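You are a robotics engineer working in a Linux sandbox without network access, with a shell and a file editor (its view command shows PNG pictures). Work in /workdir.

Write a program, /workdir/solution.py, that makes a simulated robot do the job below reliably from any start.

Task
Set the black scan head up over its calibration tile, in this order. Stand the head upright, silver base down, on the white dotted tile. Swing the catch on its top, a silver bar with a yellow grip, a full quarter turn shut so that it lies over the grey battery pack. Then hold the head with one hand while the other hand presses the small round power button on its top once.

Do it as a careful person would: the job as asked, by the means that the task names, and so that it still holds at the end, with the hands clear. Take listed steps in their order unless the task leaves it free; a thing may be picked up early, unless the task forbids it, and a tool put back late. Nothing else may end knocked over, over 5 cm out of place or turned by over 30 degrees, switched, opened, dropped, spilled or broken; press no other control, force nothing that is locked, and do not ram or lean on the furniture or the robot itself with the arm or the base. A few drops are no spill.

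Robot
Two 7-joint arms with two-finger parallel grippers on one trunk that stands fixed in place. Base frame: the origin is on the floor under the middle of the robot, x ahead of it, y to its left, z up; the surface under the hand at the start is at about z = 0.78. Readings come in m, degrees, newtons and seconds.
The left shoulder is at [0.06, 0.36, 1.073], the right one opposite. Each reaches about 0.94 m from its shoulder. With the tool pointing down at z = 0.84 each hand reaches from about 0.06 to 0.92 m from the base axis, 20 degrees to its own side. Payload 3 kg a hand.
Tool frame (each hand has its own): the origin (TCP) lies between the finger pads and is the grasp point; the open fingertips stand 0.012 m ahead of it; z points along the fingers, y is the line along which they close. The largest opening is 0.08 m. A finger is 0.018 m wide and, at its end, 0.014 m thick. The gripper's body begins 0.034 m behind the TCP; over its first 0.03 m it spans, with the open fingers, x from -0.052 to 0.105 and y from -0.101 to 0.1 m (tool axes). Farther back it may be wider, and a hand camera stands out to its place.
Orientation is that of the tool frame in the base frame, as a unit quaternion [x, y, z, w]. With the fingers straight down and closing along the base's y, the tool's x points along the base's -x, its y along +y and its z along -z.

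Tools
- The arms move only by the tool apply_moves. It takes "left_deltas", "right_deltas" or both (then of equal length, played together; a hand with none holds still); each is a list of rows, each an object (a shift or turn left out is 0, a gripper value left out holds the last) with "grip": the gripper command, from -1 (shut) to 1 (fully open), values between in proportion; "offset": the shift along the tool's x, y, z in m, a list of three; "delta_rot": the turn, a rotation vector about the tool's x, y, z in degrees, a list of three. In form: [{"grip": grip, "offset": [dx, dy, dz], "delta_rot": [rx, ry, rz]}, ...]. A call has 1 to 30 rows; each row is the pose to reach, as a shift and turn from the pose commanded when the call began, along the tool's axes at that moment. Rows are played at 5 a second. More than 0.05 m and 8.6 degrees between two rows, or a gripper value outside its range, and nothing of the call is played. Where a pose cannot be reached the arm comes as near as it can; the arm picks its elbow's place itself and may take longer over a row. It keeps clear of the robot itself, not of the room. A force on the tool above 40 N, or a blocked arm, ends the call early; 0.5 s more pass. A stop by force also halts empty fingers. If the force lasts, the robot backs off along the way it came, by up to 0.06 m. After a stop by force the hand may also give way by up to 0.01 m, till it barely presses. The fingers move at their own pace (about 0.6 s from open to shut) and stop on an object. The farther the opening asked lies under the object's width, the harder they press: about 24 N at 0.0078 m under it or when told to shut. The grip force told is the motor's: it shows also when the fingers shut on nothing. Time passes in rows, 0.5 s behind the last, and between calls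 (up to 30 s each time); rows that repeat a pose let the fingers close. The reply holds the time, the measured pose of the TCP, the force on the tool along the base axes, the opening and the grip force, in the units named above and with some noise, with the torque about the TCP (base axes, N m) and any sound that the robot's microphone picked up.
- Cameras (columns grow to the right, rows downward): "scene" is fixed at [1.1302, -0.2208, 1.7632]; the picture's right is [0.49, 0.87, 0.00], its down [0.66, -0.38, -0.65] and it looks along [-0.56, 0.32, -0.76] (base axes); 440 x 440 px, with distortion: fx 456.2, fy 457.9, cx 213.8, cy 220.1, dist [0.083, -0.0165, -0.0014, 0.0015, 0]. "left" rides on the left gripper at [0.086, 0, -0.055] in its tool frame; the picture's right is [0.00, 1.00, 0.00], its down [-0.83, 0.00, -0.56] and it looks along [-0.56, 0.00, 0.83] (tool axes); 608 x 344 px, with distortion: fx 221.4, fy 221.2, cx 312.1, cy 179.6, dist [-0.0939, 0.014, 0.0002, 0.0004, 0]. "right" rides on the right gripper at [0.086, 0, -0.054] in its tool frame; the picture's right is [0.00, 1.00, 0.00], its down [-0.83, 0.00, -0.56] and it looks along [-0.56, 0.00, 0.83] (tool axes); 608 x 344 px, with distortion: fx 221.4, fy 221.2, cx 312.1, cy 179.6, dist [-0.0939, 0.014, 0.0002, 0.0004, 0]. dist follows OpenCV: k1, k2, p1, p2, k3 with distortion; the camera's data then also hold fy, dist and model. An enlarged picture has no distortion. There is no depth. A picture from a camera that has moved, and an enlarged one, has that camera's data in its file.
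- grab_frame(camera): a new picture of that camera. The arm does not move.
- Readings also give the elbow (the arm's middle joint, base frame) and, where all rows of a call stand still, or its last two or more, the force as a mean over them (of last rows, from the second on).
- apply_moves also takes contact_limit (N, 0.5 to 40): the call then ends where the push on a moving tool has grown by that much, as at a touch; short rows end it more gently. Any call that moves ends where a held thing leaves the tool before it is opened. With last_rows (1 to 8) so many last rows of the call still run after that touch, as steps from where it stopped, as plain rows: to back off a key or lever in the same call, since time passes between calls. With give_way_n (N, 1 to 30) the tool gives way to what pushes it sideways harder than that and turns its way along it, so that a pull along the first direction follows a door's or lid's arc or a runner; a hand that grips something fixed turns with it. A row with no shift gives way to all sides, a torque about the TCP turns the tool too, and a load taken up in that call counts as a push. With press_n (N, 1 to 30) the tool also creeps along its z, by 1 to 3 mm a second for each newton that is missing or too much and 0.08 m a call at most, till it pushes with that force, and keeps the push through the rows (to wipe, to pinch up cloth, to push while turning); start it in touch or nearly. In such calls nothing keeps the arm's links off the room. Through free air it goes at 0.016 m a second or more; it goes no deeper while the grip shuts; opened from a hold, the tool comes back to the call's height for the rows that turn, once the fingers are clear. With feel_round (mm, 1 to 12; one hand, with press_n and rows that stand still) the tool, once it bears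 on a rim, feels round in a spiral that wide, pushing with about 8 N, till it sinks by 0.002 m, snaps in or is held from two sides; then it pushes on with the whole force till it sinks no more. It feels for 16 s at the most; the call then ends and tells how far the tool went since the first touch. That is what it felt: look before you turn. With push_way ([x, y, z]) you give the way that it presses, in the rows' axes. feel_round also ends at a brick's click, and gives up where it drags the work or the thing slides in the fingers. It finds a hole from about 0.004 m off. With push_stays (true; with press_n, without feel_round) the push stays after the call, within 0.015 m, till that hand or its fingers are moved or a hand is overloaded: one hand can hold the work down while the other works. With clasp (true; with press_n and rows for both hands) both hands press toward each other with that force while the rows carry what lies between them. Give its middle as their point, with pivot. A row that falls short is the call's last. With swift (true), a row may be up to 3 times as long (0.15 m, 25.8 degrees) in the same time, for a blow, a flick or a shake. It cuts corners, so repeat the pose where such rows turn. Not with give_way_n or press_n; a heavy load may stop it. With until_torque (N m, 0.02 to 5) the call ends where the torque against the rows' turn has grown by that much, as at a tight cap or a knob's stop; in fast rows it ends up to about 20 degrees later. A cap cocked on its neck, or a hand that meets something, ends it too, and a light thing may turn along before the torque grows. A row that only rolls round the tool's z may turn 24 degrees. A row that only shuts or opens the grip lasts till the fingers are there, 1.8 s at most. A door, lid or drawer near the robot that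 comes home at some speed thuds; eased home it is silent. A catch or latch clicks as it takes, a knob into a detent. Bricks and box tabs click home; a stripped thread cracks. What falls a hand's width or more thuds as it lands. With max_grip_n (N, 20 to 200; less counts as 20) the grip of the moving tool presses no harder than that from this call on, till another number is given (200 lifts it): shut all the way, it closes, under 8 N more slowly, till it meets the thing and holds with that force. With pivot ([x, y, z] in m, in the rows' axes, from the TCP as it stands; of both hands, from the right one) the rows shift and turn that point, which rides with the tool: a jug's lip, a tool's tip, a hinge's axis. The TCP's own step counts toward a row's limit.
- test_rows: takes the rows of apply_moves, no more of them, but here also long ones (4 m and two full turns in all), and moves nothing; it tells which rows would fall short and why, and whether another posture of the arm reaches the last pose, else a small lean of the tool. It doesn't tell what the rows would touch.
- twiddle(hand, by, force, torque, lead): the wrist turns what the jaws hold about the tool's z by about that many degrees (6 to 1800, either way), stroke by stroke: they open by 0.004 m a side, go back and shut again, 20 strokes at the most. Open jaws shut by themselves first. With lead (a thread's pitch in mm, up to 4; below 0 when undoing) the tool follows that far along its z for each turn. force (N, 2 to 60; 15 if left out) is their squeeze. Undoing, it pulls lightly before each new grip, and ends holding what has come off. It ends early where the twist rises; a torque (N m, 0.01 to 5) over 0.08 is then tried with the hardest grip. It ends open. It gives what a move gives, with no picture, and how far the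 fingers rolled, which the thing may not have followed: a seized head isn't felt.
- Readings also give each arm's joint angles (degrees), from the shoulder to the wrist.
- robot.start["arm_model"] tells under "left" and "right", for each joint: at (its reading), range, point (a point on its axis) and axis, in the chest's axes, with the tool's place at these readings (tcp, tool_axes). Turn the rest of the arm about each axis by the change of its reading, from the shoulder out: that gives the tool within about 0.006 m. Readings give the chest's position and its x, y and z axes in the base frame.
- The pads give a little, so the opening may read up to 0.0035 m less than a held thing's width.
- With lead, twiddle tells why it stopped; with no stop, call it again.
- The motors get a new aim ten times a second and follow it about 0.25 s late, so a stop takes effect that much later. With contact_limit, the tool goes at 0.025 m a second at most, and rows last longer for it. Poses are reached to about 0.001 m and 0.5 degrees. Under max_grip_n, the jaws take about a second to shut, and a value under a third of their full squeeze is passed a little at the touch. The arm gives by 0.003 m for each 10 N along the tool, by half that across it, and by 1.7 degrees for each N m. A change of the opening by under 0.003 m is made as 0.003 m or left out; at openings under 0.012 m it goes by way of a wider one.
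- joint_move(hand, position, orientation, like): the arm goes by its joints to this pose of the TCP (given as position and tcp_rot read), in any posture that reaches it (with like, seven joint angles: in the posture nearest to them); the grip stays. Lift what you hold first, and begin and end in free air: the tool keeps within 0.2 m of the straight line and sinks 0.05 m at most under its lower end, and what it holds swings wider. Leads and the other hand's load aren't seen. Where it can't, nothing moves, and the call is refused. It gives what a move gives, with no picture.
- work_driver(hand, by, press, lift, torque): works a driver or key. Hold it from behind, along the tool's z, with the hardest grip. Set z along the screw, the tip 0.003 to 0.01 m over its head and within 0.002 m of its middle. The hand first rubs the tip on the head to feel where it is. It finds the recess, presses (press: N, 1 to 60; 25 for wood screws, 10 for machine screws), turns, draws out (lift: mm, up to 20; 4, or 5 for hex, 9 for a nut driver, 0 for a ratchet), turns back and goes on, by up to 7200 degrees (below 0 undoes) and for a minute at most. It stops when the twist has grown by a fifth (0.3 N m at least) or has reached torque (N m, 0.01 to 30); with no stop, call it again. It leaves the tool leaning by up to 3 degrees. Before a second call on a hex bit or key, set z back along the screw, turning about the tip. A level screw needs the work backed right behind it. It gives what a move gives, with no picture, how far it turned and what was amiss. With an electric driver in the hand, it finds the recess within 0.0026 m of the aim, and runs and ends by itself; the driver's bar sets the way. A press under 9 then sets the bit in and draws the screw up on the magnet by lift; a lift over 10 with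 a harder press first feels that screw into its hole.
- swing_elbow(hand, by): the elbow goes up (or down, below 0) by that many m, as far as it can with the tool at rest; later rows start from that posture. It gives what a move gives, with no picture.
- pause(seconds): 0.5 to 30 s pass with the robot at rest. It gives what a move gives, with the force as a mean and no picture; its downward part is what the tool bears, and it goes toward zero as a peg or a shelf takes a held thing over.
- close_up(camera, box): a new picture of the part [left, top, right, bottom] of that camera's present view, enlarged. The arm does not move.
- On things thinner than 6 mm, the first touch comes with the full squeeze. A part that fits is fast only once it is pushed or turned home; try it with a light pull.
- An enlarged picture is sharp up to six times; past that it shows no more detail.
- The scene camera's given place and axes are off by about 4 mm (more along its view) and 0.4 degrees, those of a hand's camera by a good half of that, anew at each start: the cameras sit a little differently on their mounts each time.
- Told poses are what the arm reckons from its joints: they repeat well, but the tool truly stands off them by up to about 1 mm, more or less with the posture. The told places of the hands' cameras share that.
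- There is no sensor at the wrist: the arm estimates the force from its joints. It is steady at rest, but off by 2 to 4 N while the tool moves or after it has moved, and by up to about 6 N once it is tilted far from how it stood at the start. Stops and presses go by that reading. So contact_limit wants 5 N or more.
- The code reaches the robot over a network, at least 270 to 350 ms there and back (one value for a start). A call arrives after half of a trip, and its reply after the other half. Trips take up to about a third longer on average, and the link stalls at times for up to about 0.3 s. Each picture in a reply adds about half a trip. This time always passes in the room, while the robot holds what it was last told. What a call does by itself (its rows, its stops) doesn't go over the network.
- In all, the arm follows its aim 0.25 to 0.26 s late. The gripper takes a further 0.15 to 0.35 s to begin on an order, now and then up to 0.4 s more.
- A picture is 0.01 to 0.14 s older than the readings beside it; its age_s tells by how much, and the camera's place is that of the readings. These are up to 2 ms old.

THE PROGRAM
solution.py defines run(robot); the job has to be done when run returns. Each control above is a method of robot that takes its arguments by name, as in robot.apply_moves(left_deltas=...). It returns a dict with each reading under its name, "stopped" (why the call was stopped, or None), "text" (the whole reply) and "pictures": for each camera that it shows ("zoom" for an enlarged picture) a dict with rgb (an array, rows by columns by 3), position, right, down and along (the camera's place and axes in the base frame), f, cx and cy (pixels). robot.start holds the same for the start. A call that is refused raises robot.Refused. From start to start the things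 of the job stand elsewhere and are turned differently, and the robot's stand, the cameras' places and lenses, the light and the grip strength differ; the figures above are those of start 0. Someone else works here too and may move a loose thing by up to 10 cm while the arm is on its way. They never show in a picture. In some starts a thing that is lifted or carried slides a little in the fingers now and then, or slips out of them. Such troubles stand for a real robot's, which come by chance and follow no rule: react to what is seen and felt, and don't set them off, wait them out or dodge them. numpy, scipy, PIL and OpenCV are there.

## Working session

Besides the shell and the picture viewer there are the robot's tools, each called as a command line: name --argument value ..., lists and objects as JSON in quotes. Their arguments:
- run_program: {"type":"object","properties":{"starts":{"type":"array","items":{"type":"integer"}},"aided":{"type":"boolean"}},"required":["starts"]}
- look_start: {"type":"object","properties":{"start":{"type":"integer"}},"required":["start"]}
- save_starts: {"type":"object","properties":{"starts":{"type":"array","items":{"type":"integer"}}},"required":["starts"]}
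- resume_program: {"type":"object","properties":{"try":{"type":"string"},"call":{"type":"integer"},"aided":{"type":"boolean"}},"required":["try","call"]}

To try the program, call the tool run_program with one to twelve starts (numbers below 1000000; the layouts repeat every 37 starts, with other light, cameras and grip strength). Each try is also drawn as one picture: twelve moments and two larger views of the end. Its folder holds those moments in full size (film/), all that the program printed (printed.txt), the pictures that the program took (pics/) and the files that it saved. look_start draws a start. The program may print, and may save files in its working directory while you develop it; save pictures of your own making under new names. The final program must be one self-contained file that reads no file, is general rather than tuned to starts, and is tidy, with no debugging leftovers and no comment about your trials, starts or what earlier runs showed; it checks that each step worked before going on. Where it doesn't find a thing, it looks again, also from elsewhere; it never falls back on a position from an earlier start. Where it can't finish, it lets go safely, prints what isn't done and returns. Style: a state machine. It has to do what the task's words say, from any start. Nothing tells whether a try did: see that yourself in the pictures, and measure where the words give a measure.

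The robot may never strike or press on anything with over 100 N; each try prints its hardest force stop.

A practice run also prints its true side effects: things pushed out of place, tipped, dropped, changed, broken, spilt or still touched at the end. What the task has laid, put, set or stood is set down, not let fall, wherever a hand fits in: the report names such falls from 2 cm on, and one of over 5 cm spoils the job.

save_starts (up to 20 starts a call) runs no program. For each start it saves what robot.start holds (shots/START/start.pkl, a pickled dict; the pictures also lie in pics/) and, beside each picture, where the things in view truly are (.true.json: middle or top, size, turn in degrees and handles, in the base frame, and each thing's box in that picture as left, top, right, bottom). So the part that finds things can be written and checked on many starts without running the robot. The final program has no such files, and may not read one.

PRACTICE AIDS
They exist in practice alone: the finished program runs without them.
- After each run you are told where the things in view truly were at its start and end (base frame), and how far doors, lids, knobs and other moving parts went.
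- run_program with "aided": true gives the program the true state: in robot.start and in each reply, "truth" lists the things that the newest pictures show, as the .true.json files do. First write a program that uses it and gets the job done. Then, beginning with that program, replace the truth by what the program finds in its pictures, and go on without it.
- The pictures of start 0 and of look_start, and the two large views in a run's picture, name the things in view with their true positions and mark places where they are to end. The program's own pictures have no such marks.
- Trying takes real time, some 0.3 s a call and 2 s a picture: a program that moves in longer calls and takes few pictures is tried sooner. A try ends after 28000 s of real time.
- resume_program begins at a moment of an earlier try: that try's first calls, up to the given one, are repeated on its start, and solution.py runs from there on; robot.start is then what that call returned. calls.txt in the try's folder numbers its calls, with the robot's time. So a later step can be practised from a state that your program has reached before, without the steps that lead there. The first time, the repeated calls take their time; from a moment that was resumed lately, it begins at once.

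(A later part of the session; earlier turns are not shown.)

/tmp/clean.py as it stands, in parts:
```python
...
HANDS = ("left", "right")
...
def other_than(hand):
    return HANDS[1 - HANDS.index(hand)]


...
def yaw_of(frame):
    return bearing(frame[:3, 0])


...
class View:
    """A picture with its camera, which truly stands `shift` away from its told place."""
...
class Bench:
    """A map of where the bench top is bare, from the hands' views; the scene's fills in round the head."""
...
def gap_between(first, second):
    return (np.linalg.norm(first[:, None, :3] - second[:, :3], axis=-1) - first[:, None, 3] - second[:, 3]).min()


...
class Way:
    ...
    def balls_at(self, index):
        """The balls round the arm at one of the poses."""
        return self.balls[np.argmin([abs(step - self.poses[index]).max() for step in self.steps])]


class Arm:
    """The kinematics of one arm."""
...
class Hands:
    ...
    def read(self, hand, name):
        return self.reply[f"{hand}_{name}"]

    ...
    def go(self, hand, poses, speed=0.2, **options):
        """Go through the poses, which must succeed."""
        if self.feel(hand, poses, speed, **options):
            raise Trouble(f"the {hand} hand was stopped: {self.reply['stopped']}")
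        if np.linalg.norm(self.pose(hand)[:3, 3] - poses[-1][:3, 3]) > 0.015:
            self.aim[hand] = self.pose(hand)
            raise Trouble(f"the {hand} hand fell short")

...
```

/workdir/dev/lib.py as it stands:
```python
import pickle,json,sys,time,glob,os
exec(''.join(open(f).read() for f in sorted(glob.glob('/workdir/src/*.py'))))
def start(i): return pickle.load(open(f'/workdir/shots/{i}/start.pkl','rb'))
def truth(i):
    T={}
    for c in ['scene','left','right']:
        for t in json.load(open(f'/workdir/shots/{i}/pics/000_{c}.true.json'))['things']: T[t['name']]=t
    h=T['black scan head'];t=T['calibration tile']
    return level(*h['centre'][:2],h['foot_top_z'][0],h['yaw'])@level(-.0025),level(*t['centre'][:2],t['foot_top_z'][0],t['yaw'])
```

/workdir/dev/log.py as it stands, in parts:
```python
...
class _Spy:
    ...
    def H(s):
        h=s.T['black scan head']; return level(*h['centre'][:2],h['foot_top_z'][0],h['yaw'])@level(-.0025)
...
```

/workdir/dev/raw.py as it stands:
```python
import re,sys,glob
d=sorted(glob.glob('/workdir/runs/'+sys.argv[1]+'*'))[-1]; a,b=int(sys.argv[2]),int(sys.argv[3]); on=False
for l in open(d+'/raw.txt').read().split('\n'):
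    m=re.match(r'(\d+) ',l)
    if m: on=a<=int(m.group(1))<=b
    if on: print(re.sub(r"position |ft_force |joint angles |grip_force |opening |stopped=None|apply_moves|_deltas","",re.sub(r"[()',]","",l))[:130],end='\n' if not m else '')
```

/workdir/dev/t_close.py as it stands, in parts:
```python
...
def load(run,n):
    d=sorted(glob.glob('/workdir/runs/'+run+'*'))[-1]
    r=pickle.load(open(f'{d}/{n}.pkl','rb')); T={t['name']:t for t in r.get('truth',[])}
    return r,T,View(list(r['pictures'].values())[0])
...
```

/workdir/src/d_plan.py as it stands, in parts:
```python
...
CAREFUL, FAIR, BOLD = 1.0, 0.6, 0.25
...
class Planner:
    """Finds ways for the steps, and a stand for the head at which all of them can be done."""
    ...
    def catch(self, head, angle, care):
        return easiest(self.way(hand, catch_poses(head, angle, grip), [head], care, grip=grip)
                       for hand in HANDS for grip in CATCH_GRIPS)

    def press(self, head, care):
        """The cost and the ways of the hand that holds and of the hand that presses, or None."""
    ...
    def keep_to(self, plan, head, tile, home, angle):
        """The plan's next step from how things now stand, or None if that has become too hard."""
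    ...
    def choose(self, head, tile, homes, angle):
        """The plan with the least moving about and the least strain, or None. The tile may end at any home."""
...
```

run_program --starts '[8,9,19,10,2,3]' --aided true

```text
start 8: the program ran to its end; ended at 273 s after 206 calls; force stops 0; side effects: none; picture: runs/058_start8/film.png
truly, at the start (base frame, m): black scan head middle [0.641, 0.103, 0.868], turned 19.0 degrees; calibration tile middle [0.771, 0.268, 0.788], turned 28.0 degrees; pack catch lever middle [0.646, 0.092, 0.964], turned to 90.0 degrees (shut 0.0, open 90.0); scan head power button middle [0.68, 0.137, 0.923], slid to -0.0 (shut 0.0, open 0.002); battery pack middle [0.605, 0.09, 0.939], turned 19.0 degrees
truly, at the end (base frame, m): black scan head middle [0.77, 0.276, 0.884], turned 75.0 degrees; calibration tile middle [0.772, 0.269, 0.788], turned 28.0 degrees; pack catch lever middle [0.767, 0.265, 0.98], turned to 0.0 degrees (shut 0.0, open 90.0); scan head power button middle [0.765, 0.327, 0.939], slid to -0.0 (shut 0.0, open 0.002); battery pack middle [0.76, 0.239, 0.955], turned 75.0 degrees
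truly, parts that move: pack catch lever turns from 0 (shut) to 90 (open) degrees: 90 at the start, -0 to 90 on the way, 0 at the end; scan head power button slides from 0 (shut) to 2 (open) mm: -0 at the start, -0 to 1.5 on the way, -0 at the end
FAULT ('drop', 0.064)
drop; tile bearing in head frame -4
after 0.0745 25.8 tilt 14 [-81. -47. 101.]
carry_head: injected drop
carry_head: the head stands elsewhere than it was thought to
Done: the head stands on the tile
Done: the catch is shut
Done: the power button was pressed
Done: the tile is in its place

start 9: the program ran to its end; ended at 152 s after 92 calls; force stops 0; side effects: none; picture: runs/058_start9/film.png
truly, at the start (base frame, m): black scan head middle [0.506, -0.021, 0.868], turned 40.0 degrees; calibration tile middle [0.728, 0.129, 0.788], turned -101.0 degrees; pack catch lever middle [0.515, -0.03, 0.964], turned to 90.0 degrees (shut 0.0, open 90.0); scan head power button middle [0.531, 0.024, 0.923], slid to -0.0 (shut 0.0, open 0.002); battery pack middle [0.476, -0.046, 0.939], turned 40.0 degrees
truly, at the end (base frame, m): black scan head middle [0.726, 0.121, 0.884], turned 71.0 degrees; calibration tile middle [0.76, 0.158, 0.788], turned -101.0 degrees; pack catch lever middle [0.723, 0.11, 0.98], turned to 0.0 degrees (shut 0.0, open 90.0); scan head power button middle [0.724, 0.173, 0.939], slid to -0.0 (shut 0.0, open 0.002); battery pack middle [0.714, 0.085, 0.955], turned 71.0 degrees
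truly, parts that move: pack catch lever turns from 0 (shut) to 90 (open) degrees: 90 at the start, -0 to 90 on the way, 0 at the end; scan head power button slides from 0 (shut) to 2 (open) mm: -0 at the start, -0 to 1.5 on the way, -0 at the end
FAULT ('drop', 0.066)
drop; tile bearing in head frame -41
after 0.077 34.4 tilt 22 [101. -70. 100.]
carry_head: injected drop
carry_head: the head stands elsewhere than it was thought to
Done: the head stands on the tile
Done: the catch is shut
Done: the power button was pressed
Done: the tile is in its place

start 19: the program ran to its end; ended at 291 s after 226 calls; force stops 0; side effects: none; picture: runs/058_start19/film.png
truly, at the start (base frame, m): black scan head middle [0.525, -0.025, 0.868], turned 19.0 degrees; calibration tile middle [0.728, 0.064, 0.788], turned -122.0 degrees; pack catch lever middle [0.53, -0.036, 0.964], turned to 90.0 degrees (shut 0.0, open 90.0); scan head power button middle [0.564, 0.01, 0.923], slid to -0.0 (shut 0.0, open 0.002); battery pack middle [0.489, -0.037, 0.939], turned 19.0 degrees
truly, at the end (base frame, m): black scan head middle [0.728, 0.063, 0.884], turned 75.0 degrees; calibration tile middle [0.73, 0.065, 0.788], turned -121.0 degrees; pack catch lever middle [0.726, 0.052, 0.98], turned to 0.0 degrees (shut 0.0, open 90.0); scan head power button middle [0.722, 0.115, 0.939], slid to -0.0 (shut 0.0, open 0.002); battery pack middle [0.719, 0.026, 0.955], turned 75.0 degrees; wire brush middle [0.612, -0.336, 0.8], turned 139.0 degrees; marker pen middle [0.707, -0.283, 0.789], turned 147.0 degrees
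truly, parts that move: pack catch lever turns from 0 (shut) to 90 (open) degrees: 90 at the start, -0 to 90 on the way, 0 at the end; scan head power button slides from 0 (shut) to 2 (open) mm: -0 at the start, -0 to 1.5 on the way, -0 at the end
FAULT ('drop', 0.072)
drop; tile bearing in head frame -38
after 0.0744 29.2 tilt 11 [ 95. -38.  97.]
carry_head: injected drop
carry_head: the head is not to be seen where it should be
carry_head: the head is not to be seen where it should be
carry_head: the head is not to be seen where it should be
carry_head: the head is not to be seen where it should be
carry_head: the head is not to be seen where it should be
carry_head: the head stands elsewhere than it was thought to
Done: the head stands on the tile
Done: the catch is shut
Done: the power button was pressed
Done: the tile is in its place

start 10: the program ran to its end; ended at 270 s after 228 calls; force stops 0; side effects: none; picture: runs/058_start10/film.png
truly, at the start (base frame, m): black scan head middle [0.604, -0.008, 0.868], turned 62.0 degrees; calibration tile middle [0.682, 0.199, 0.788], turned -56.0 degrees; pack catch lever middle [0.616, -0.013, 0.964], turned to 90.0 degrees (shut 0.0, open 90.0); scan head power button middle [0.61, 0.044, 0.923], slid to -0.0 (shut 0.0, open 0.002); battery pack middle [0.586, -0.042, 0.939], turned 62.0 degrees
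truly, at the end (base frame, m): black scan head middle [0.686, 0.205, 0.884], turned 80.0 degrees; calibration tile middle [0.682, 0.2, 0.788], turned -56.0 degrees; pack catch lever middle [0.684, 0.195, 0.98], turned to 0.0 degrees (shut 0.0, open 90.0); scan head power button middle [0.676, 0.256, 0.939], slid to -0.0 (shut 0.0, open 0.002); battery pack middle [0.679, 0.168, 0.955], turned 80.0 degrees
truly, parts that move: pack catch lever turns from 0 (shut) to 90 (open) degrees: 90 at the start, 0 to 90 on the way, 0 at the end; scan head power button slides from 0 (shut) to 2 (open) mm: -0 at the start, -0 to 1.5 on the way, -0 at the end
FAULT ('drop', 0.064)
drop; tile bearing in head frame -6
after 0.0745 22.3 tilt 11 [ 57. -73. 102.]
carry_head: injected drop
carry_head: the head is not to be seen where it should be
carry_head: the head stands elsewhere than it was thought to
Done: the head stands on the tile
Done: the catch is shut
Done: the power button was pressed
Done: the tile is in its place

start 2: the program ran to its end; ended at 319 s after 202 calls; force stops 0; side effects: none; picture: runs/058_start2/film.png
truly, at the start (base frame, m): black scan head middle [0.52, 0.064, 0.868], turned -77.0 degrees; calibration tile middle [0.779, 0.351, 0.788], turned -55.0 degrees; pack catch lever middle [0.509, 0.059, 0.964], turned to 90.0 degrees (shut 0.0, open 90.0); scan head power button middle [0.55, 0.02, 0.923], slid to -0.0 (shut 0.0, open 0.002); battery pack middle [0.512, 0.101, 0.939], turned -77.0 degrees
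truly, at the end (base frame, m): black scan head middle [0.784, 0.347, 0.884], turned -45.0 degrees; calibration tile middle [0.78, 0.35, 0.788], turned -45.0 degrees; pack catch lever middle [0.776, 0.355, 0.98], turned to 0.0 degrees (shut 0.0, open 90.0); scan head power button middle [0.832, 0.327, 0.939], slid to -0.0 (shut 0.0, open 0.002); battery pack middle [0.757, 0.374, 0.955], turned -45.0 degrees
truly, parts that move: pack catch lever turns from 0 (shut) to 90 (open) degrees: 90 at the start, -0 to 90 on the way, 0 at the end; scan head power button slides from 0 (shut) to 2 (open) mm: -0 at the start, -0 to 1.5 on the way, -0 at the end
FAULT ('drop', 0.066)
drop; tile bearing in head frame 124
after 0.074 43.9 tilt 0 [ 22. -55. 104.]
carry_head: injected drop
Done: the head stands on the tile
Done: the catch is shut
Done: the power button was pressed
Done: the tile is in its place

start 3: the program ran to its end; ended at 402 s after 225 calls; force stops 0; side effects: none; picture: runs/058_start3/film.png
truly, at the start (base frame, m): black scan head middle [0.387, 0.344, 0.868], turned 60.0 degrees; calibration tile middle [0.527, 0.894, 0.788], turned 179.0 degrees; pack catch lever middle [0.399, 0.339, 0.964], turned to 90.0 degrees (shut 0.0, open 90.0); scan head power button middle [0.395, 0.395, 0.923], slid to -0.0 (shut 0.0, open 0.002); battery pack middle [0.369, 0.311, 0.939], turned 60.0 degrees
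truly, at the end (base frame, m): black scan head middle [0.531, 0.891, 0.884], turned 2.0 degrees; calibration tile middle [0.529, 0.893, 0.788], turned 179.0 degrees; pack catch lever middle [0.52, 0.891, 0.98], turned to 0.0 degrees (shut 0.0, open 90.0); scan head power button middle [0.579, 0.911, 0.939], slid to -0.0 (shut 0.0, open 0.002); battery pack middle [0.493, 0.89, 0.955], turned 2.0 degrees
truly, parts that move: pack catch lever turns from 0 (shut) to 90 (open) degrees: 90 at the start, -0 to 90 on the way, 0 at the end; scan head power button slides from 0 (shut) to 2 (open) mm: -0 at the start, -0 to 1.5 on the way, -0 at the end; emergency stop button slides from 0 (shut) to 8 (open) mm: 0 at the start, 0 to 0 on the way, 0 at the end; far clamp lever turns from 0 (shut) to 90 (open) degrees: 0 at the start, 0 to 0 on the way, 0 at the end; reset button slides from 0 (shut) to 4 (open) mm: -0 at the start, -0 to -0 on the way, -0 at the end; hatch down button slides from 0 (shut) to 4 (open) mm: -0 at the start, -0 to -0 on the way, -0 at the end
FAULT ('slide', 0.07)
drop; tile bearing in head frame -178
after 0.0744 39.2 tilt 1 [-67. -25. 105.]
press_button: the right arm cannot go that way: right hand would fall short: row 1, 2, 3, 4 (row 1: the arm would meet the other arm; short by 0.075 m and 0.0 degrees; another posture of the arm reaches the last pose)
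press_button: the right arm cannot go that way: right hand would fall short: row 1, 2, 3, 4 (row 1: the arm would meet the other arm; short by 0.075 m and 0.0 degrees; another posture of the arm reaches the last pose)
press_button: the right arm cannot go that way: right hand would fall short: row 1, 2, 3, 4 (row 1: the arm would meet the other arm; short by 0.075 m and 0.0 degrees; another posture of the arm reaches the last pose)
press_button: the right arm cannot go that way: right hand would fall short: row 1, 2, 3, 4 (row 1: the arm would meet the other arm; short by 0.075 m and 0.0 degrees; another posture of the arm reaches the last pose)
press_button: the right arm cannot go that way: right hand would fall short: row 1, 2, 3, 4 (row 1: the arm would meet the other arm; short by 0.075 m and 0.0 degrees; another posture of the arm reaches the last pose)
press_button: the right arm cannot go that way: right hand would fall short: row 1, 2, 3, 4 (row 1: the arm would meet the other arm; short by 0.075 m and 0.0 degrees; another posture of the arm reaches the last pose)
Done: the head stands on the tile
Done: the catch is shut
Done: the power button was pressed
Done: the tile is in its place
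```

```bash
cd /workdir; cat runs/058_start3/log.txt | cut -c1-150 | sed -n 1,200p | grep -v "  head \|  tile " ; python3 dev/raw.py 058_start3 85 125 | cut -c1-220
```

```text
0 survey  t=0 real 0
4 carry_head ('left', 1.0) t=0 real 10
16   held True [  9.1  -0.3 129. ] tilt 0.5 ('2,1,1 0.2', 0) 38.9
19   held True [  9.3  -0.7 129.3] tilt 0.4 ('2,1,2 0.2', 0) 39.2
23   held True [  9.3  -0.5 128.8] tilt 0.3 ('1,1,2 0.2', 0) 38.5
29 drag_tile ('left', 1.0) t=59 real 65
54 carry_head ('left', 1.0) t=103 real 110
66   held True [  8.8  -0.7 128.8] tilt 0.5 ('1,1,2 0.2', 0) 38.8
71   held True [  9.7  -0.7 128.9] tilt 0.4 ('2,1,1 0.1', 0) 38.7
78   held True [  2.3  -0.5 142.8] tilt 1.3 ('1,1,3 -0.4', 1) 39.0
82   held True [  2.7  -0.4 142.9] tilt 0.6 ('1,1,1 -0.3', 0) 39.3
88 shut_catch  t=158 real 170
100 press_button  t=181 real 188
103   TROUBLE the right arm cannot go that way: right hand would fall short: row 1, 2, 3, 4 (row 1: the arm would meet the other arm; short by 0.075 m
103 recover  t=187 real 192
103 press_button  t=187 real 192
105   TROUBLE the right arm cannot go that way: right hand would fall short: row 1, 2, 3, 4 (row 1: the arm would meet the other arm; short by 0.075 m
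105 recover  t=189 real 194
105 press_button  t=189 real 194
107   TROUBLE the right arm cannot go that way: right hand would fall short: row 1, 2, 3, 4 (row 1: the arm would meet the other arm; short by 0.075 m
107 recover  t=190 real 195
107 press_button  t=190 real 195
109   TROUBLE the right arm cannot go that way: right hand would fall short: row 1, 2, 3, 4 (row 1: the arm would meet the other arm; short by 0.075 m
109 recover  t=192 real 197
109 press_button  t=192 real 197
111   TROUBLE the right arm cannot go that way: right hand would fall short: row 1, 2, 3, 4 (row 1: the arm would meet the other arm; short by 0.075 m
111 recover  t=194 real 198
111 press_button  t=194 real 198
113   TROUBLE the right arm cannot go that way: right hand would fall short: row 1, 2, 3, 4 (row 1: the arm would meet the other arm; short by 0.075 m
113 recover  t=195 real 199
113 carry_head ('left', 1.0) t=195 real 202
125   held True [  9.2  -0.5 128.4] tilt 0.6 ('1,1,2 -0.3', 0) 39.3
127   held True [  8.7  -0.3 129.2] tilt 0.6 ('1,0,2 -0.3', 1) 39.0
131   held True [  8.7  -0.3 129. ] tilt 0.3 ('1,1,1 0.2', 0) 38.5
137 drag_tile ('right', 1.0) t=244 real 243
155 carry_head ('left', 1.0) t=273 real 267
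167   held True [ 10.4  -0.2 128.3] tilt 0.5 ('1,1,1 0.2', 0) 39.1
172   held True [ 1.040e+01 -1.000e-01  1.284e+02] tilt 0.4 ('1,1,2 0.2', 0) 39.3
174   held True [ 10.4  -0.5 128.2] tilt 0.5 ('1,1,2 0.1', 0) 39.2
178   held True [ 10.5  -0.6 128.3] tilt 0.4 ('1,0,1 0.1', 0) 39.1
184 press_button  t=317 real 312
206 push_tile  t=359 real 346
215 survey  t=395 real 368
225 recover  t=395 real 377
225 END head-tile 0,2,16 -177.0 tile-home -2,-0,-0 -0.1 real 377
85  {left: 2 contact_limit: 7}     [[0.4757 0.3237 0.9993] [-1.3 -0.6 0.8] 0.08 0.0 [-19.7 1.4 25.9 125.6 -2.8 83.5 -1.5]]
86  {left: 2}     [[0.4865 0.3262 1.0308] [-1.0 -0.6 0.1] 0.08 0.0 [-20.0 0.3 25.3 121.9 -1.7 87.3 -1.9]]
88  {left: 4}     [[0.4856 0.326 1.1599] [-1.6 -1.2 1.3] 0.08 0.1 [-19.4 -4.5 23.9 107.8 -0.4 105.7 -3.8]]
89 joint_move {hand: left}     [[0.4239 0.3577 1.1598] [-0.8 -1.0 1.1] 0.08 0.2 [-37.7 -31.6 18.5 135.1 35.0 92.3 55.0]]
91  {left: 2}     [[0.4227 0.3578 1.083] [-0.5 0.3 2.3] 0.0323 0.1 [-36.6 -29.1 20.5 144.1 36.3 81.6 50.7]]
93  {left: 3}     [[0.4208 0.3438 1.0169] [-1.0 -0.1 2.8] 0.0323 0.1 [-36.1 -25.3 24.8 150.5 40.0 71.4 47.6]]
94  {left: 1 contact_limit: 8}     [[0.4185 0.329 0.9916] [-1.5 0.7 3.0] 0.0323 0.1 [-34.6 -23.6 26.7 153.1 42.5 66.8 47.1]]
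95  {left: 2}     [[0.4186 0.3289 0.9914] [-2.1 0.9 2.9] 0.0092 38.8 [-34.6 -23.6 26.7 153.1 42.6 66.7 47.0]]
96  {left: 24}     [[0.4132 0.3351 0.9913] [-1.7 -4.5 2.1] 0.009 38.6 [-24.7 -10.0 29.5 138.7 1.3 79.9 -7.9]]
    heard: click
97  {left: 2}     [[0.4138 0.336 0.9912] [-0.5 -1.7 1.7] 0.0319 0.0 [-24.8 -9.9 29.5 138.6 1.2 80.0 -8.0]]
98  {left: 5}     [[0.4431 0.3305 1.083] [-0.9 -0.5 0.6] 0.0319 0.0 [-27.2 -11.2 31.1 125.2 1.5 94.2 -8.9]]
100  {left: 2}     [[0.4434 0.3298 1.16] [-1.3 -1.1 0.9] 0.0796 0.0 [-26.7 -13.1 29.7 115.7 1.3 105.5 -10.0]]
101 joint_move {hand: left}     [[0.2903 0.5531 1.4327] [0.3 -0.3 0.3] 0.0796 0.0 [-17.0 -31.5 -12.0 92.3 -6.9 118.6 -89.7]]
102 joint_move {hand: right}     [[0.2734 0.2595 1.16] [2.3 -0.4 -0.2] 0.08 0.0 [72.1 17.3 13.0 89.4 -49.3 82.4 -74.4]]
104 joint_move {hand: right}     [[0.2737 0.2593 1.1601] [2.3 -0.4 -0.2] 0.08 0.1 [72.0 17.2 13.0 89.4 -49.3 82.4 -74.4]]
106 joint_move {hand: right}     [[0.2737 0.2593 1.1601] [2.3 -0.4 -0.2] 0.08 0.0 [72.0 17.2 13.0 89.4 -49.3 82.4 -74.4]]
108 joint_move {hand: right}     [[0.2737 0.2593 1.1601] [2.3 -0.3 -0.2] 0.08 0.1 [72.0 17.2 13.0 89.4 -49.3 82.4 -74.4]]
110 joint_move {hand: right}     [[0.2737 0.2593 1.1601] [2.3 -0.3 -0.2] 0.08 0.0 [72.0 17.2 13.0 89.4 -49.3 82.4 -74.4]]
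112 joint_move {hand: right}     [[0.2737 0.2593 1.1601] [2.3 -0.3 -0.2] 0.08 0.1 [72.0 17.2 13.0 89.4 -49.3 82.4 -74.4]]
114 joint_move {hand: right}     [[0.4194 -0.3601 1.2929] [-1.2 -0.1 -1.3] 0.08 0.0 [-0.8 -32.9 -7.3 118.9 15.7 95.7 -95.4]]
115 joint_move {hand: left}     [[0.4838 0.3232 1.1595] [-0.5 0.2 0.3] 0.0796 0.1 [-91.1 19.6 106.8 107.5 -13.9 108.4 10.7]]
117  {left: 4}     [[0.4833 0.3221 1.0298] [-1.5 -0.3 1.4] 0.0796 0.1 [-80.4 16.9 90.9 121.5 -14.2 90.0 9.2]]
119  {left: 3}     [[0.448 0.3278 0.9688] [-0.2 -0.7 2.7] 0.0796 0.0 [-85.5 17.8 93.4 132.7 -16.3 80.4 10.4]]
121  {left: 1}     [[0.446 0.3285 0.9649] [-1.0 -0.5 2.6] 0.0796 0.1 [-85.7 17.8 93.4 133.4 -16.6 79.7 10.4]]
122  {left: 2 contact_limit: 8}     [[0.4228 0.3328 0.9262] [-0.4 0.3 1.9] 0.0796 0.0 [-85.1 17.8 90.8 139.5 -18.1 73.2 11.0]]
123  {left: 2}     [[0.4234 0.333 0.9262] [-0.6 1.9 1.8] 0.0741 39.3 [-85.0 17.8 90.6 139.4 -17.9 73.2 11.2]]
124  {left: 2}     [[0.4238 0.3327 0.9375] [-2.1 -0.2 -12.9] 0.0741 39.3 [-89.3 18.5 95.4 139.1 -18.1 74.8 11.5]]
```

View /workdir/runs/058_start3/film.png

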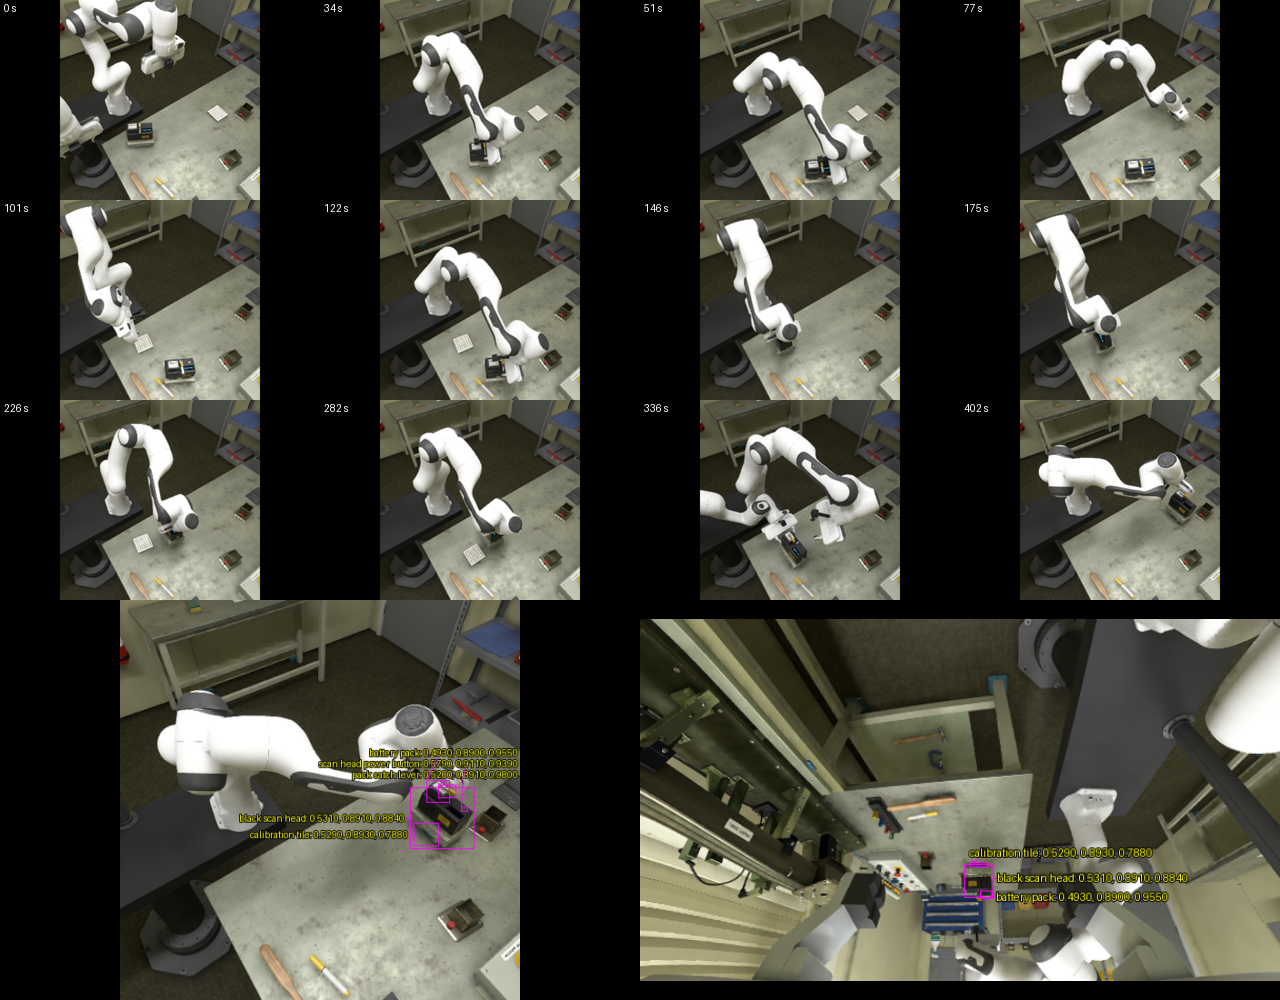

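```bash
cd /workdir; grep -l "would meet" runs/*/printed.txt | tr '\n' ' '; grep -h "would meet" runs/*/printed.txt | cut -c1-170 | sort | uniq -c; cat dev/plans.sh; cat dev/t_plan.py
```

```text
runs/019_start40/printed.txt runs/058_start3/printed.txt       6 press_button: the right arm cannot go that way: right hand would fall short: row 1, 2, 3, 4 (row 1: the arm would meet the other arm; short by 0.075 m and 0.0 degrees; an
      1 right hand out of reach, approached as far as the arm can: row 7 (row 7: the arm would meet the other arm; short by 0.017 m and 0.0 degrees)
      1 right hand would fall short: row 2 (row 2: the arm would meet the other arm; short by 0.034 m and 0.0 degrees; no clear posture reaches the last pose from here; it does w
cd /workdir; seq 0 ${1:-36} | OMP_NUM_THREADS=1 OPENBLAS_NUM_THREADS=1 xargs -P 2 -n 5 python3 dev/t_plan.py | sort -n | tr -d "[]'," | sed 's/ True//'
exec(open('/workdir/dev/lib.py').read())
for i in map(int,sys.argv[1:]):
    s=start(i); H,T=truth(i); home=T; P=Planner({h:Arm(h,s) for h in HANDS},Bench([(c,View(p)) for c,p in s['pictures'].items()],H,T)); t=time.time(); out=[]
    p=P.choose(H,T,[T],90); t=time.time()-t
    if not p: print(i,'NO PLAN',t); continue
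    c=p.cost; care=p.care
    while p:
        w=p.way; g=w.choice['goal']; o=T if w.choice['step']=='drag' else H
        out.append('%s/%s %.2f %d'%(w.choice['step'],w.hand[0],apart(o,g),w.choice.get('turn',wrap(yaw_of(g)-yaw_of(o)))))
        if w.choice['step']=='drag': T=g.copy()
        else: H=g
        if H[2,3]>0.79: break
        p=P.keep_to(p,H,T,home,90) or (out.append('NEW') or P.choose(H,T,[home],90))
        if len(out)>12: break
    print(i,'c%.1f'%c,care,out,P.will_do(T,home,H,90),(lambda r:r and '%.1f p%d'%(r[0],np.degrees(np.arcsin(-r[2].choice['press'][2,2]))+.5))(P.press(H,BOLD)),'%.1fs'%t,flush=True)
```

```bash
cd /workdir; cat > dev/t_sh.py <<'E'
exec(open('/workdir/dev/lib.py').read())
def g(P,w):
    o=P.arms[other_than(w.hand)].shoulder
    col=np.array([[*(o+[0,0,dz]),0] for dz in (-.2,-.1,0,.1,.2)])
    return gap_between(np.vstack(w.balls),col)
for i in map(int,sys.argv[1:]):
    s=start(i); H,T=truth(i); home=T; P=Planner({h:Arm(h,s) for h in HANDS},Bench([(c,View(p)) for c,p in s['pictures'].items()],H,T)); out=[]
    p=P.choose(H,T,[T],90)
    while p:
        w=p.way; go=w.choice['goal']; out.append('%s %.2f'%(w.choice['step'],g(P,w)))
        if w.choice['step']=='drag': T=go.copy()
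        else: H=go
        if H[2,3]>0.79: break
        p=P.keep_to(p,H,T,home,90) or P.choose(H,T,[home],90)
    _,a,b=P.press(H,BOLD); c=P.catch(H,90,BOLD)
    print(i,H[:2,3].round(2),round(yaw_of(H)),out,'catch %.2f hold %s %.2f press %.2f'%(g(P,c),a.hand,g(P,a),g(P,b)),'gap %.2f'%gap_between(a.balls_at(-2),np.vstack(b.balls)),flush=True)
E
seq 0 36 | OMP_NUM_THREADS=1 OPENBLAS_NUM_THREADS=1 xargs -P 2 -n 5 python3 dev/t_sh.py | sort -n | tr -d "[]',"
```

```text
0 0.76 0.28 80 drag 0.63 carry 0.49 catch 0.67 hold right 0.52 press 0.75 gap 0.13
1 0.68 0.23 -100 carry 0.49 catch 0.65 hold left 0.79 press 0.53 gap 0.14
2 0.65 0.22 -52 drag 0.58 drag 0.64 drag 0.59 carry 0.41 catch 0.63 hold left 0.63 press 0.55 gap 0.08
3 0.42 0.33 -9 carry 0.70 drag 0.55 carry 0.64 catch 0.65 hold right 0.01 press 0.62 gap 0.11
4 0.73 0.14 98 slide 0.23 drag 0.57 carry 0.52 catch 0.58 hold right 0.63 press 0.72 gap 0.15
5 0.75 0.18 68 carry 0.57 drag 0.65 drag 0.64 drag 0.69 carry 0.57 catch 0.62 hold right 0.55 press 0.73 gap 0.11
6 0.75 0.26 -89 drag 0.62 carry 0.31 catch 0.67 hold left 0.79 press 0.52 gap 0.12
7 0.67 0.12 -93 carry 0.50 catch 0.58 hold left 0.72 press 0.58 gap 0.14
8 0.77 0.27 76 carry 0.66 catch 0.66 hold right 0.53 press 0.75 gap 0.13
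9 0.73 0.13 96 carry 0.50 catch 0.57 hold right 0.63 press 0.71 gap 0.15
10 0.68 0.2  82 carry 0.57 catch 0.63 hold right 0.53 press 0.77 gap 0.12
11 0.74 0.14 -90 carry 0.55 catch 0.57 hold left 0.73 press 0.58 gap 0.10
12 0.7  0.16 -82 drag 0.63 carry 0.45 catch 0.61 hold left 0.73 press 0.56 gap 0.12
13 0.68 0.24 -96 carry 0.50 carry 0.46 catch 0.65 hold left 0.79 press 0.53 gap 0.14
14 0.76 0.01 -77 drag 0.51 carry 0.64 catch 0.51 hold left 0.66 press 0.64 gap 0.12
15 0.78 0.06 100 carry 0.50 drag 0.54 carry 0.47 catch 0.55 hold right 0.68 press 0.67 gap 0.11
16 0.63 0.11 126 drag 0.52 carry 0.37 catch 0.56 hold right 0.64 press 0.69 gap 0.08
17 0.77 0.04 103 drag 0.53 carry 0.55 catch 0.53 hold right 0.69 press 0.66 gap 0.11
18 0.71 0.19 -90 drag 0.57 carry 0.49 catch 0.63 hold left 0.77 press 0.53 gap 0.12
19 0.73 0.06 91 carry 0.51 catch 0.53 hold right 0.63 press 0.67 gap 0.14
20  0.76 -0.12 105 slide 0.23 drag 0.61 drag 0.61 drag 0.70 carry 0.50 catch 0.60 hold right 0.76 press 0.56 gap 0.11
21 0.76 0.   -81 drag 0.61 carry 0.55 catch 0.50 hold left 0.67 press 0.66 gap 0.12
22 0.66 0.07 -82 slide 0.52 carry 0.55 catch 0.55 hold left 0.66 press 0.62 gap 0.11
23  0.72 -0.05 -68 slide 0.40 drag 0.60 carry 0.66 catch 0.54 hold left 0.58 press 0.68 gap 0.11
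24 0.79 0.17 79 drag 0.59 carry 0.42 catch 0.62 hold right 0.58 press 0.71 gap 0.13
25 0.78 0.16 -100 drag 0.57 carry 0.37 catch 0.60 hold left 0.78 press 0.56 gap 0.10
26 0.62 0.06 -57 carry 0.31 drag 0.46 carry 0.53 catch 0.53 hold left 0.55 press 0.60 gap 0.12
27 0.77 0.21 80 slide 0.64 carry 0.54 catch 0.63 hold right 0.55 press 0.77 gap 0.14
28 0.76 0.19 -93 drag 0.58 carry 0.50 catch 0.61 hold left 0.76 press 0.55 gap 0.12
29 0.73 0.29 70 drag 0.64 carry 0.17 catch 0.68 hold right 0.44 press 0.77 gap 0.13
30 0.63 0.13 -48 drag 0.55 carry 0.55 catch 0.56 hold left 0.47 press 0.58 gap 0.10
31 0.57 0.32 -28 drag 0.77 carry 0.53 drag 0.66 carry 0.67 catch 0.70 hold left 0.49 press 0.44 gap 0.06
32 0.75 0.26 69 carry 0.53 drag 0.66 carry 0.44 catch 0.67 hold right 0.47 press 0.78 gap 0.12
33 0.73 0.15 56 carry 0.58 drag 0.56 carry 0.47 catch 0.60 hold right 0.53 press 0.75 gap 0.09
34 0.76 0.14 94 drag 0.56 carry 0.51 catch 0.58 hold right 0.63 press 0.72 gap 0.14
35  0.65 -0.01 -80 carry 0.53 catch 0.45 hold left 0.63 press 0.66 gap 0.14
36  0.76 -0.12 100 drag 0.59 carry 0.55 catch 0.59 hold right 0.75 press 0.59 gap 0.11
```

```bash
cd /workdir; sed -n 12,45p runs/058_start9/log.txt | cut -c1-150; python3 dev/raw.py 058_start9 22 60 | cut -c1-170; python3 - <<'E'
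import pickle,glob
for f in sorted(glob.glob('/workdir/runs/058_start9/p0*.pkl')):
    r=pickle.load(open(f,'rb')); print(f[-8:],[(t['name'][:5],t['centre'],t.get('tilt')) for t in r['truth'] if t['name'] in('calibration tile','black scan head')]) if 24<int(f[-7:-4])<66 else 0
E
```

```text
21   held True [ 10.3   0.5 128.5] tilt 1.0 ('1,0,3 0.4', 1) 34.0
26   TROUBLE injected drop
26 recover  t=35 real 48
28   held False [ 10.3   0.5 128.5] tilt 1.1 ('45,-3,44 10.8', 22) 34.5
32   held True [ 71.9   1.6 122.1] tilt 21.1 ('1,-1,25 0.0', 21) 33.5
40 survey  t=63 real 77
45   tile left None
47   tile right None
49   tile scene None
50   head left ('d0.50', '-5,-4,-16 -0.3', 'tilt 0', 86.0, True) (0, 90.0)
50 carry_head ('left', 1.0) t=63 real 90
55   head left ('d0.31', '-0,-0,0 -0.1', 'tilt 0', 90.0, True) (0, 90.0)
55   TROUBLE the head stands elsewhere than it was thought to
55 recover  t=77 real 98
57 shut_catch  t=83 real 103
62   head left ('d0.34', '1,0,0 0.1', 'tilt 0', 90.0, True) (0, 90.0)
69   head left ('d0.34', '1,1,0 0.1', 'tilt 0', 0.0, True) (0, -0.0)
70 press_button  t=108 real 132
75   head right ('d0.34', '1,0,0 -0.1', 'tilt 0', 0.0, True) (0, -0.0)
77   head right ('d0.28', '2,0,0 -0.2', 'tilt 0', 0.0, None) (0, -0.0)
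91   head right ('d0.34', '1,-0,0 0.3', 'tilt 0', 0.0, False) (0, 0.0)
92 recover  t=152 real 179
92 END head-tile 45,-27,16 172.0 tile-home -35,27,-0 0.1 real 179
22  {left: 9}     [[0.6238 0.064 0.9368] [0.3 -0.7 -18.0] 0.0741 33.8 [17.4 24.9 4.1 106.7 36.4 54.1 67.0]]
23  {left: 7}     [[0.6596 0.0915 0.9372] [-4.5 0.3 1.7] 0.077 34.3 [15.9 27.1 2.2 103.6 38.1 52.9 72.5]]
24  {left: 2}     [[0.6596 0.0915 0.9371] [-4.4 0.4 1.8] 0.077 34.4 [16.0 27.1 2.2 103.6 38.1 52.9 72.5]]
27 joint_move {hand: right}     [[0.3608 -0.4692 1.3731] [1.8 0.5 -0.6] 0.08 0.0 [-10.8 -34.0 -5.3 105.6 -2.9 108.2 4.1]]
29  {left: 14}     [[0.7311 0.137 0.9372] [-2.0 -3.3 0.2] 0.0764 34.5 [11.9 36.3 0.2 88.2 35.5 59.9 71.7]]
30  {left: 9 contact_limit: 10} stopped=stopped in row 4 left hand: the force on the tool changed by as much as was asked; the com    [[0.7315 0.1365 0.9368] [-0.7 -4.3 1
31  {left: 1}     [[0.7313 0.1366 0.9367] [-0.9 -4.1 1.3] 0.0764 33.5 [11.6 36.3 0.4 88.3 36.0 59.8 71.4]]
33  {left: 11}     [[0.7444 0.1848 0.9184] [-5.0 -4.4 20.4] 0.0759 34.3 [-2.2 44.5 6.7 81.8 49.9 72.4 57.7]]
34  {left: 1 contact_limit: 10}     [[0.7443 0.185 0.9173] [-5.7 -4.3 23.9] 0.0757 34.0 [-2.3 44.8 6.7 81.5 49.9 72.6 57.5]]
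35  {left: 1}     [[0.7444 0.1852 0.9163] [-5.5 -3.5 24.4] 0.0752 34.8 [-2.3 44.9 6.7 81.5 49.8 72.6 57.4]]
36  {left: 2}     [[0.7453 0.1859 0.9157] [0.8 0.3 0.8] 0.08 0.1 [-2.4 45.1 6.9 81.3 49.8 72.8 57.5]]
37  {left: 1 contact_limit: 7}     [[0.7491 0.2175 0.9016] [0.4 -0.4 0.7] 0.08 0.0 [-4.2 46.8 5.8 79.9 48.7 74.2 56.5]]
38  {left: 2 contact_limit: 7}     [[0.755 0.2463 0.9617] [0.8 0.4 -0.4] 0.08 0.0 [-6.4 43.0 5.1 77.5 47.2 80.3 59.6]]
39  {left: 4}     [[0.7545 0.2457 1.016] [0.4 -0.4 0.0] 0.08 0.1 [-6.7 39.4 5.2 76.0 46.8 83.7 63.3]]
40  {left: 5}     [[0.6701 0.2594 1.1594] [1.1 0.4 -0.1] 0.08 0.1 [-9.4 16.8 4.7 90.8 47.7 91.0 67.3]]
51 joint_move {hand: right}     [[0.42 -0.3592 1.293] [0.4 -0.2 0.5] 0.08 0.0 [-1.9 -38.0 -3.4 123.7 10.6 87.6 -62.3]]
52 joint_move {hand: left}     [[0.6596 0.2016 1.1603] [0.3 -0.2 -0.2] 0.08 0.2 [22.5 13.8 -19.3 90.3 34.0 85.2 71.9]]
54  {left: 5}     [[0.7485 0.1778 1.0124] [0.5 0.6 0.4] 0.08 0.0 [18.7 36.5 -15.6 77.2 39.7 77.4 66.8]]
56 joint_move {hand: right}     [[0.36 -0.4693 1.3729] [1.0 0.7 -0.1] 0.08 0.0 [-10.6 -33.9 -5.4 105.4 -3.0 108.6 4.2]]
57  {left: 5}     [[0.6593 0.2002 1.159] [0.6 0.2 0.1] 0.08 0.1 [21.2 13.3 -17.3 90.9 33.3 84.3 72.1]]
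58 joint_move {hand: right}     [[0.4202 -0.3601 1.2928] [1.6 0.3 0.5] 0.08 0.1 [-1.7 -38.0 -3.6 123.7 10.5 87.5 -62.5]]
59 joint_move {hand: left}     [[0.6433 0.1496 1.1599] [-0.8 1.0 -0.1] 0.08 0.1 [63.6 2.4 -44.3 107.6 1.1 55.7 2.8]]
p025.pkl [('black', [0.639, 0.044, 0.88], 22), ('calib', [0.728, 0.129, 0.788], 0)]
p026.pkl [('black', [0.639, 0.044, 0.88], 22), ('calib', [0.728, 0.129, 0.788], 0)]
p028.pkl [('black', [0.639, 0.044, 0.88], 22), ('calib', [0.728, 0.129, 0.788], 0)]
p032.pkl [('black', [0.713, 0.086, 0.88], 21), ('calib', [0.759, 0.158, 0.788], 0)]
p041.pkl [('black', [0.727, 0.119, 0.884], 0), ('calib', [0.76, 0.158, 0.788], 0)]
p042.pkl [('black', [0.727, 0.119, 0.884], 0), ('calib', [0.76, 0.158, 0.788], 0)]
p043.pkl [('black', [0.727, 0.119, 0.884], 0), ('calib', [0.76, 0.158, 0.788], 0)]
p044.pkl [('black', [0.727, 0.119, 0.884], 0), ('calib', [0.76, 0.158, 0.788], 0)]
p045.pkl [('black', [0.727, 0.119, 0.884], 0), ('calib', [0.76, 0.158, 0.788], 0)]
p046.pkl [('black', [0.727, 0.119, 0.884], 0), ('calib', [0.76, 0.158, 0.788], 0)]
p047.pkl [('black', [0.727, 0.119, 0.884], 0), ('calib', [0.76, 0.158, 0.788], 0)]
p048.pkl [('black', [0.727, 0.119, 0.884], 0), ('calib', [0.76, 0.158, 0.788], 0)]
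p049.pkl [('black', [0.727, 0.119, 0.884], 0), ('calib', [0.76, 0.158, 0.788], 0)]
p050.pkl [('black', [0.727, 0.119, 0.884], 0), ('calib', [0.76, 0.158, 0.788], 0)]
p055.pkl [('black', [0.727, 0.119, 0.884], 0), ('calib', [0.76, 0.158, 0.788], 0)]
p062.pkl [('black', [0.727, 0.119, 0.884], 0), ('calib', [0.76, 0.158, 0.788], 0)]
```

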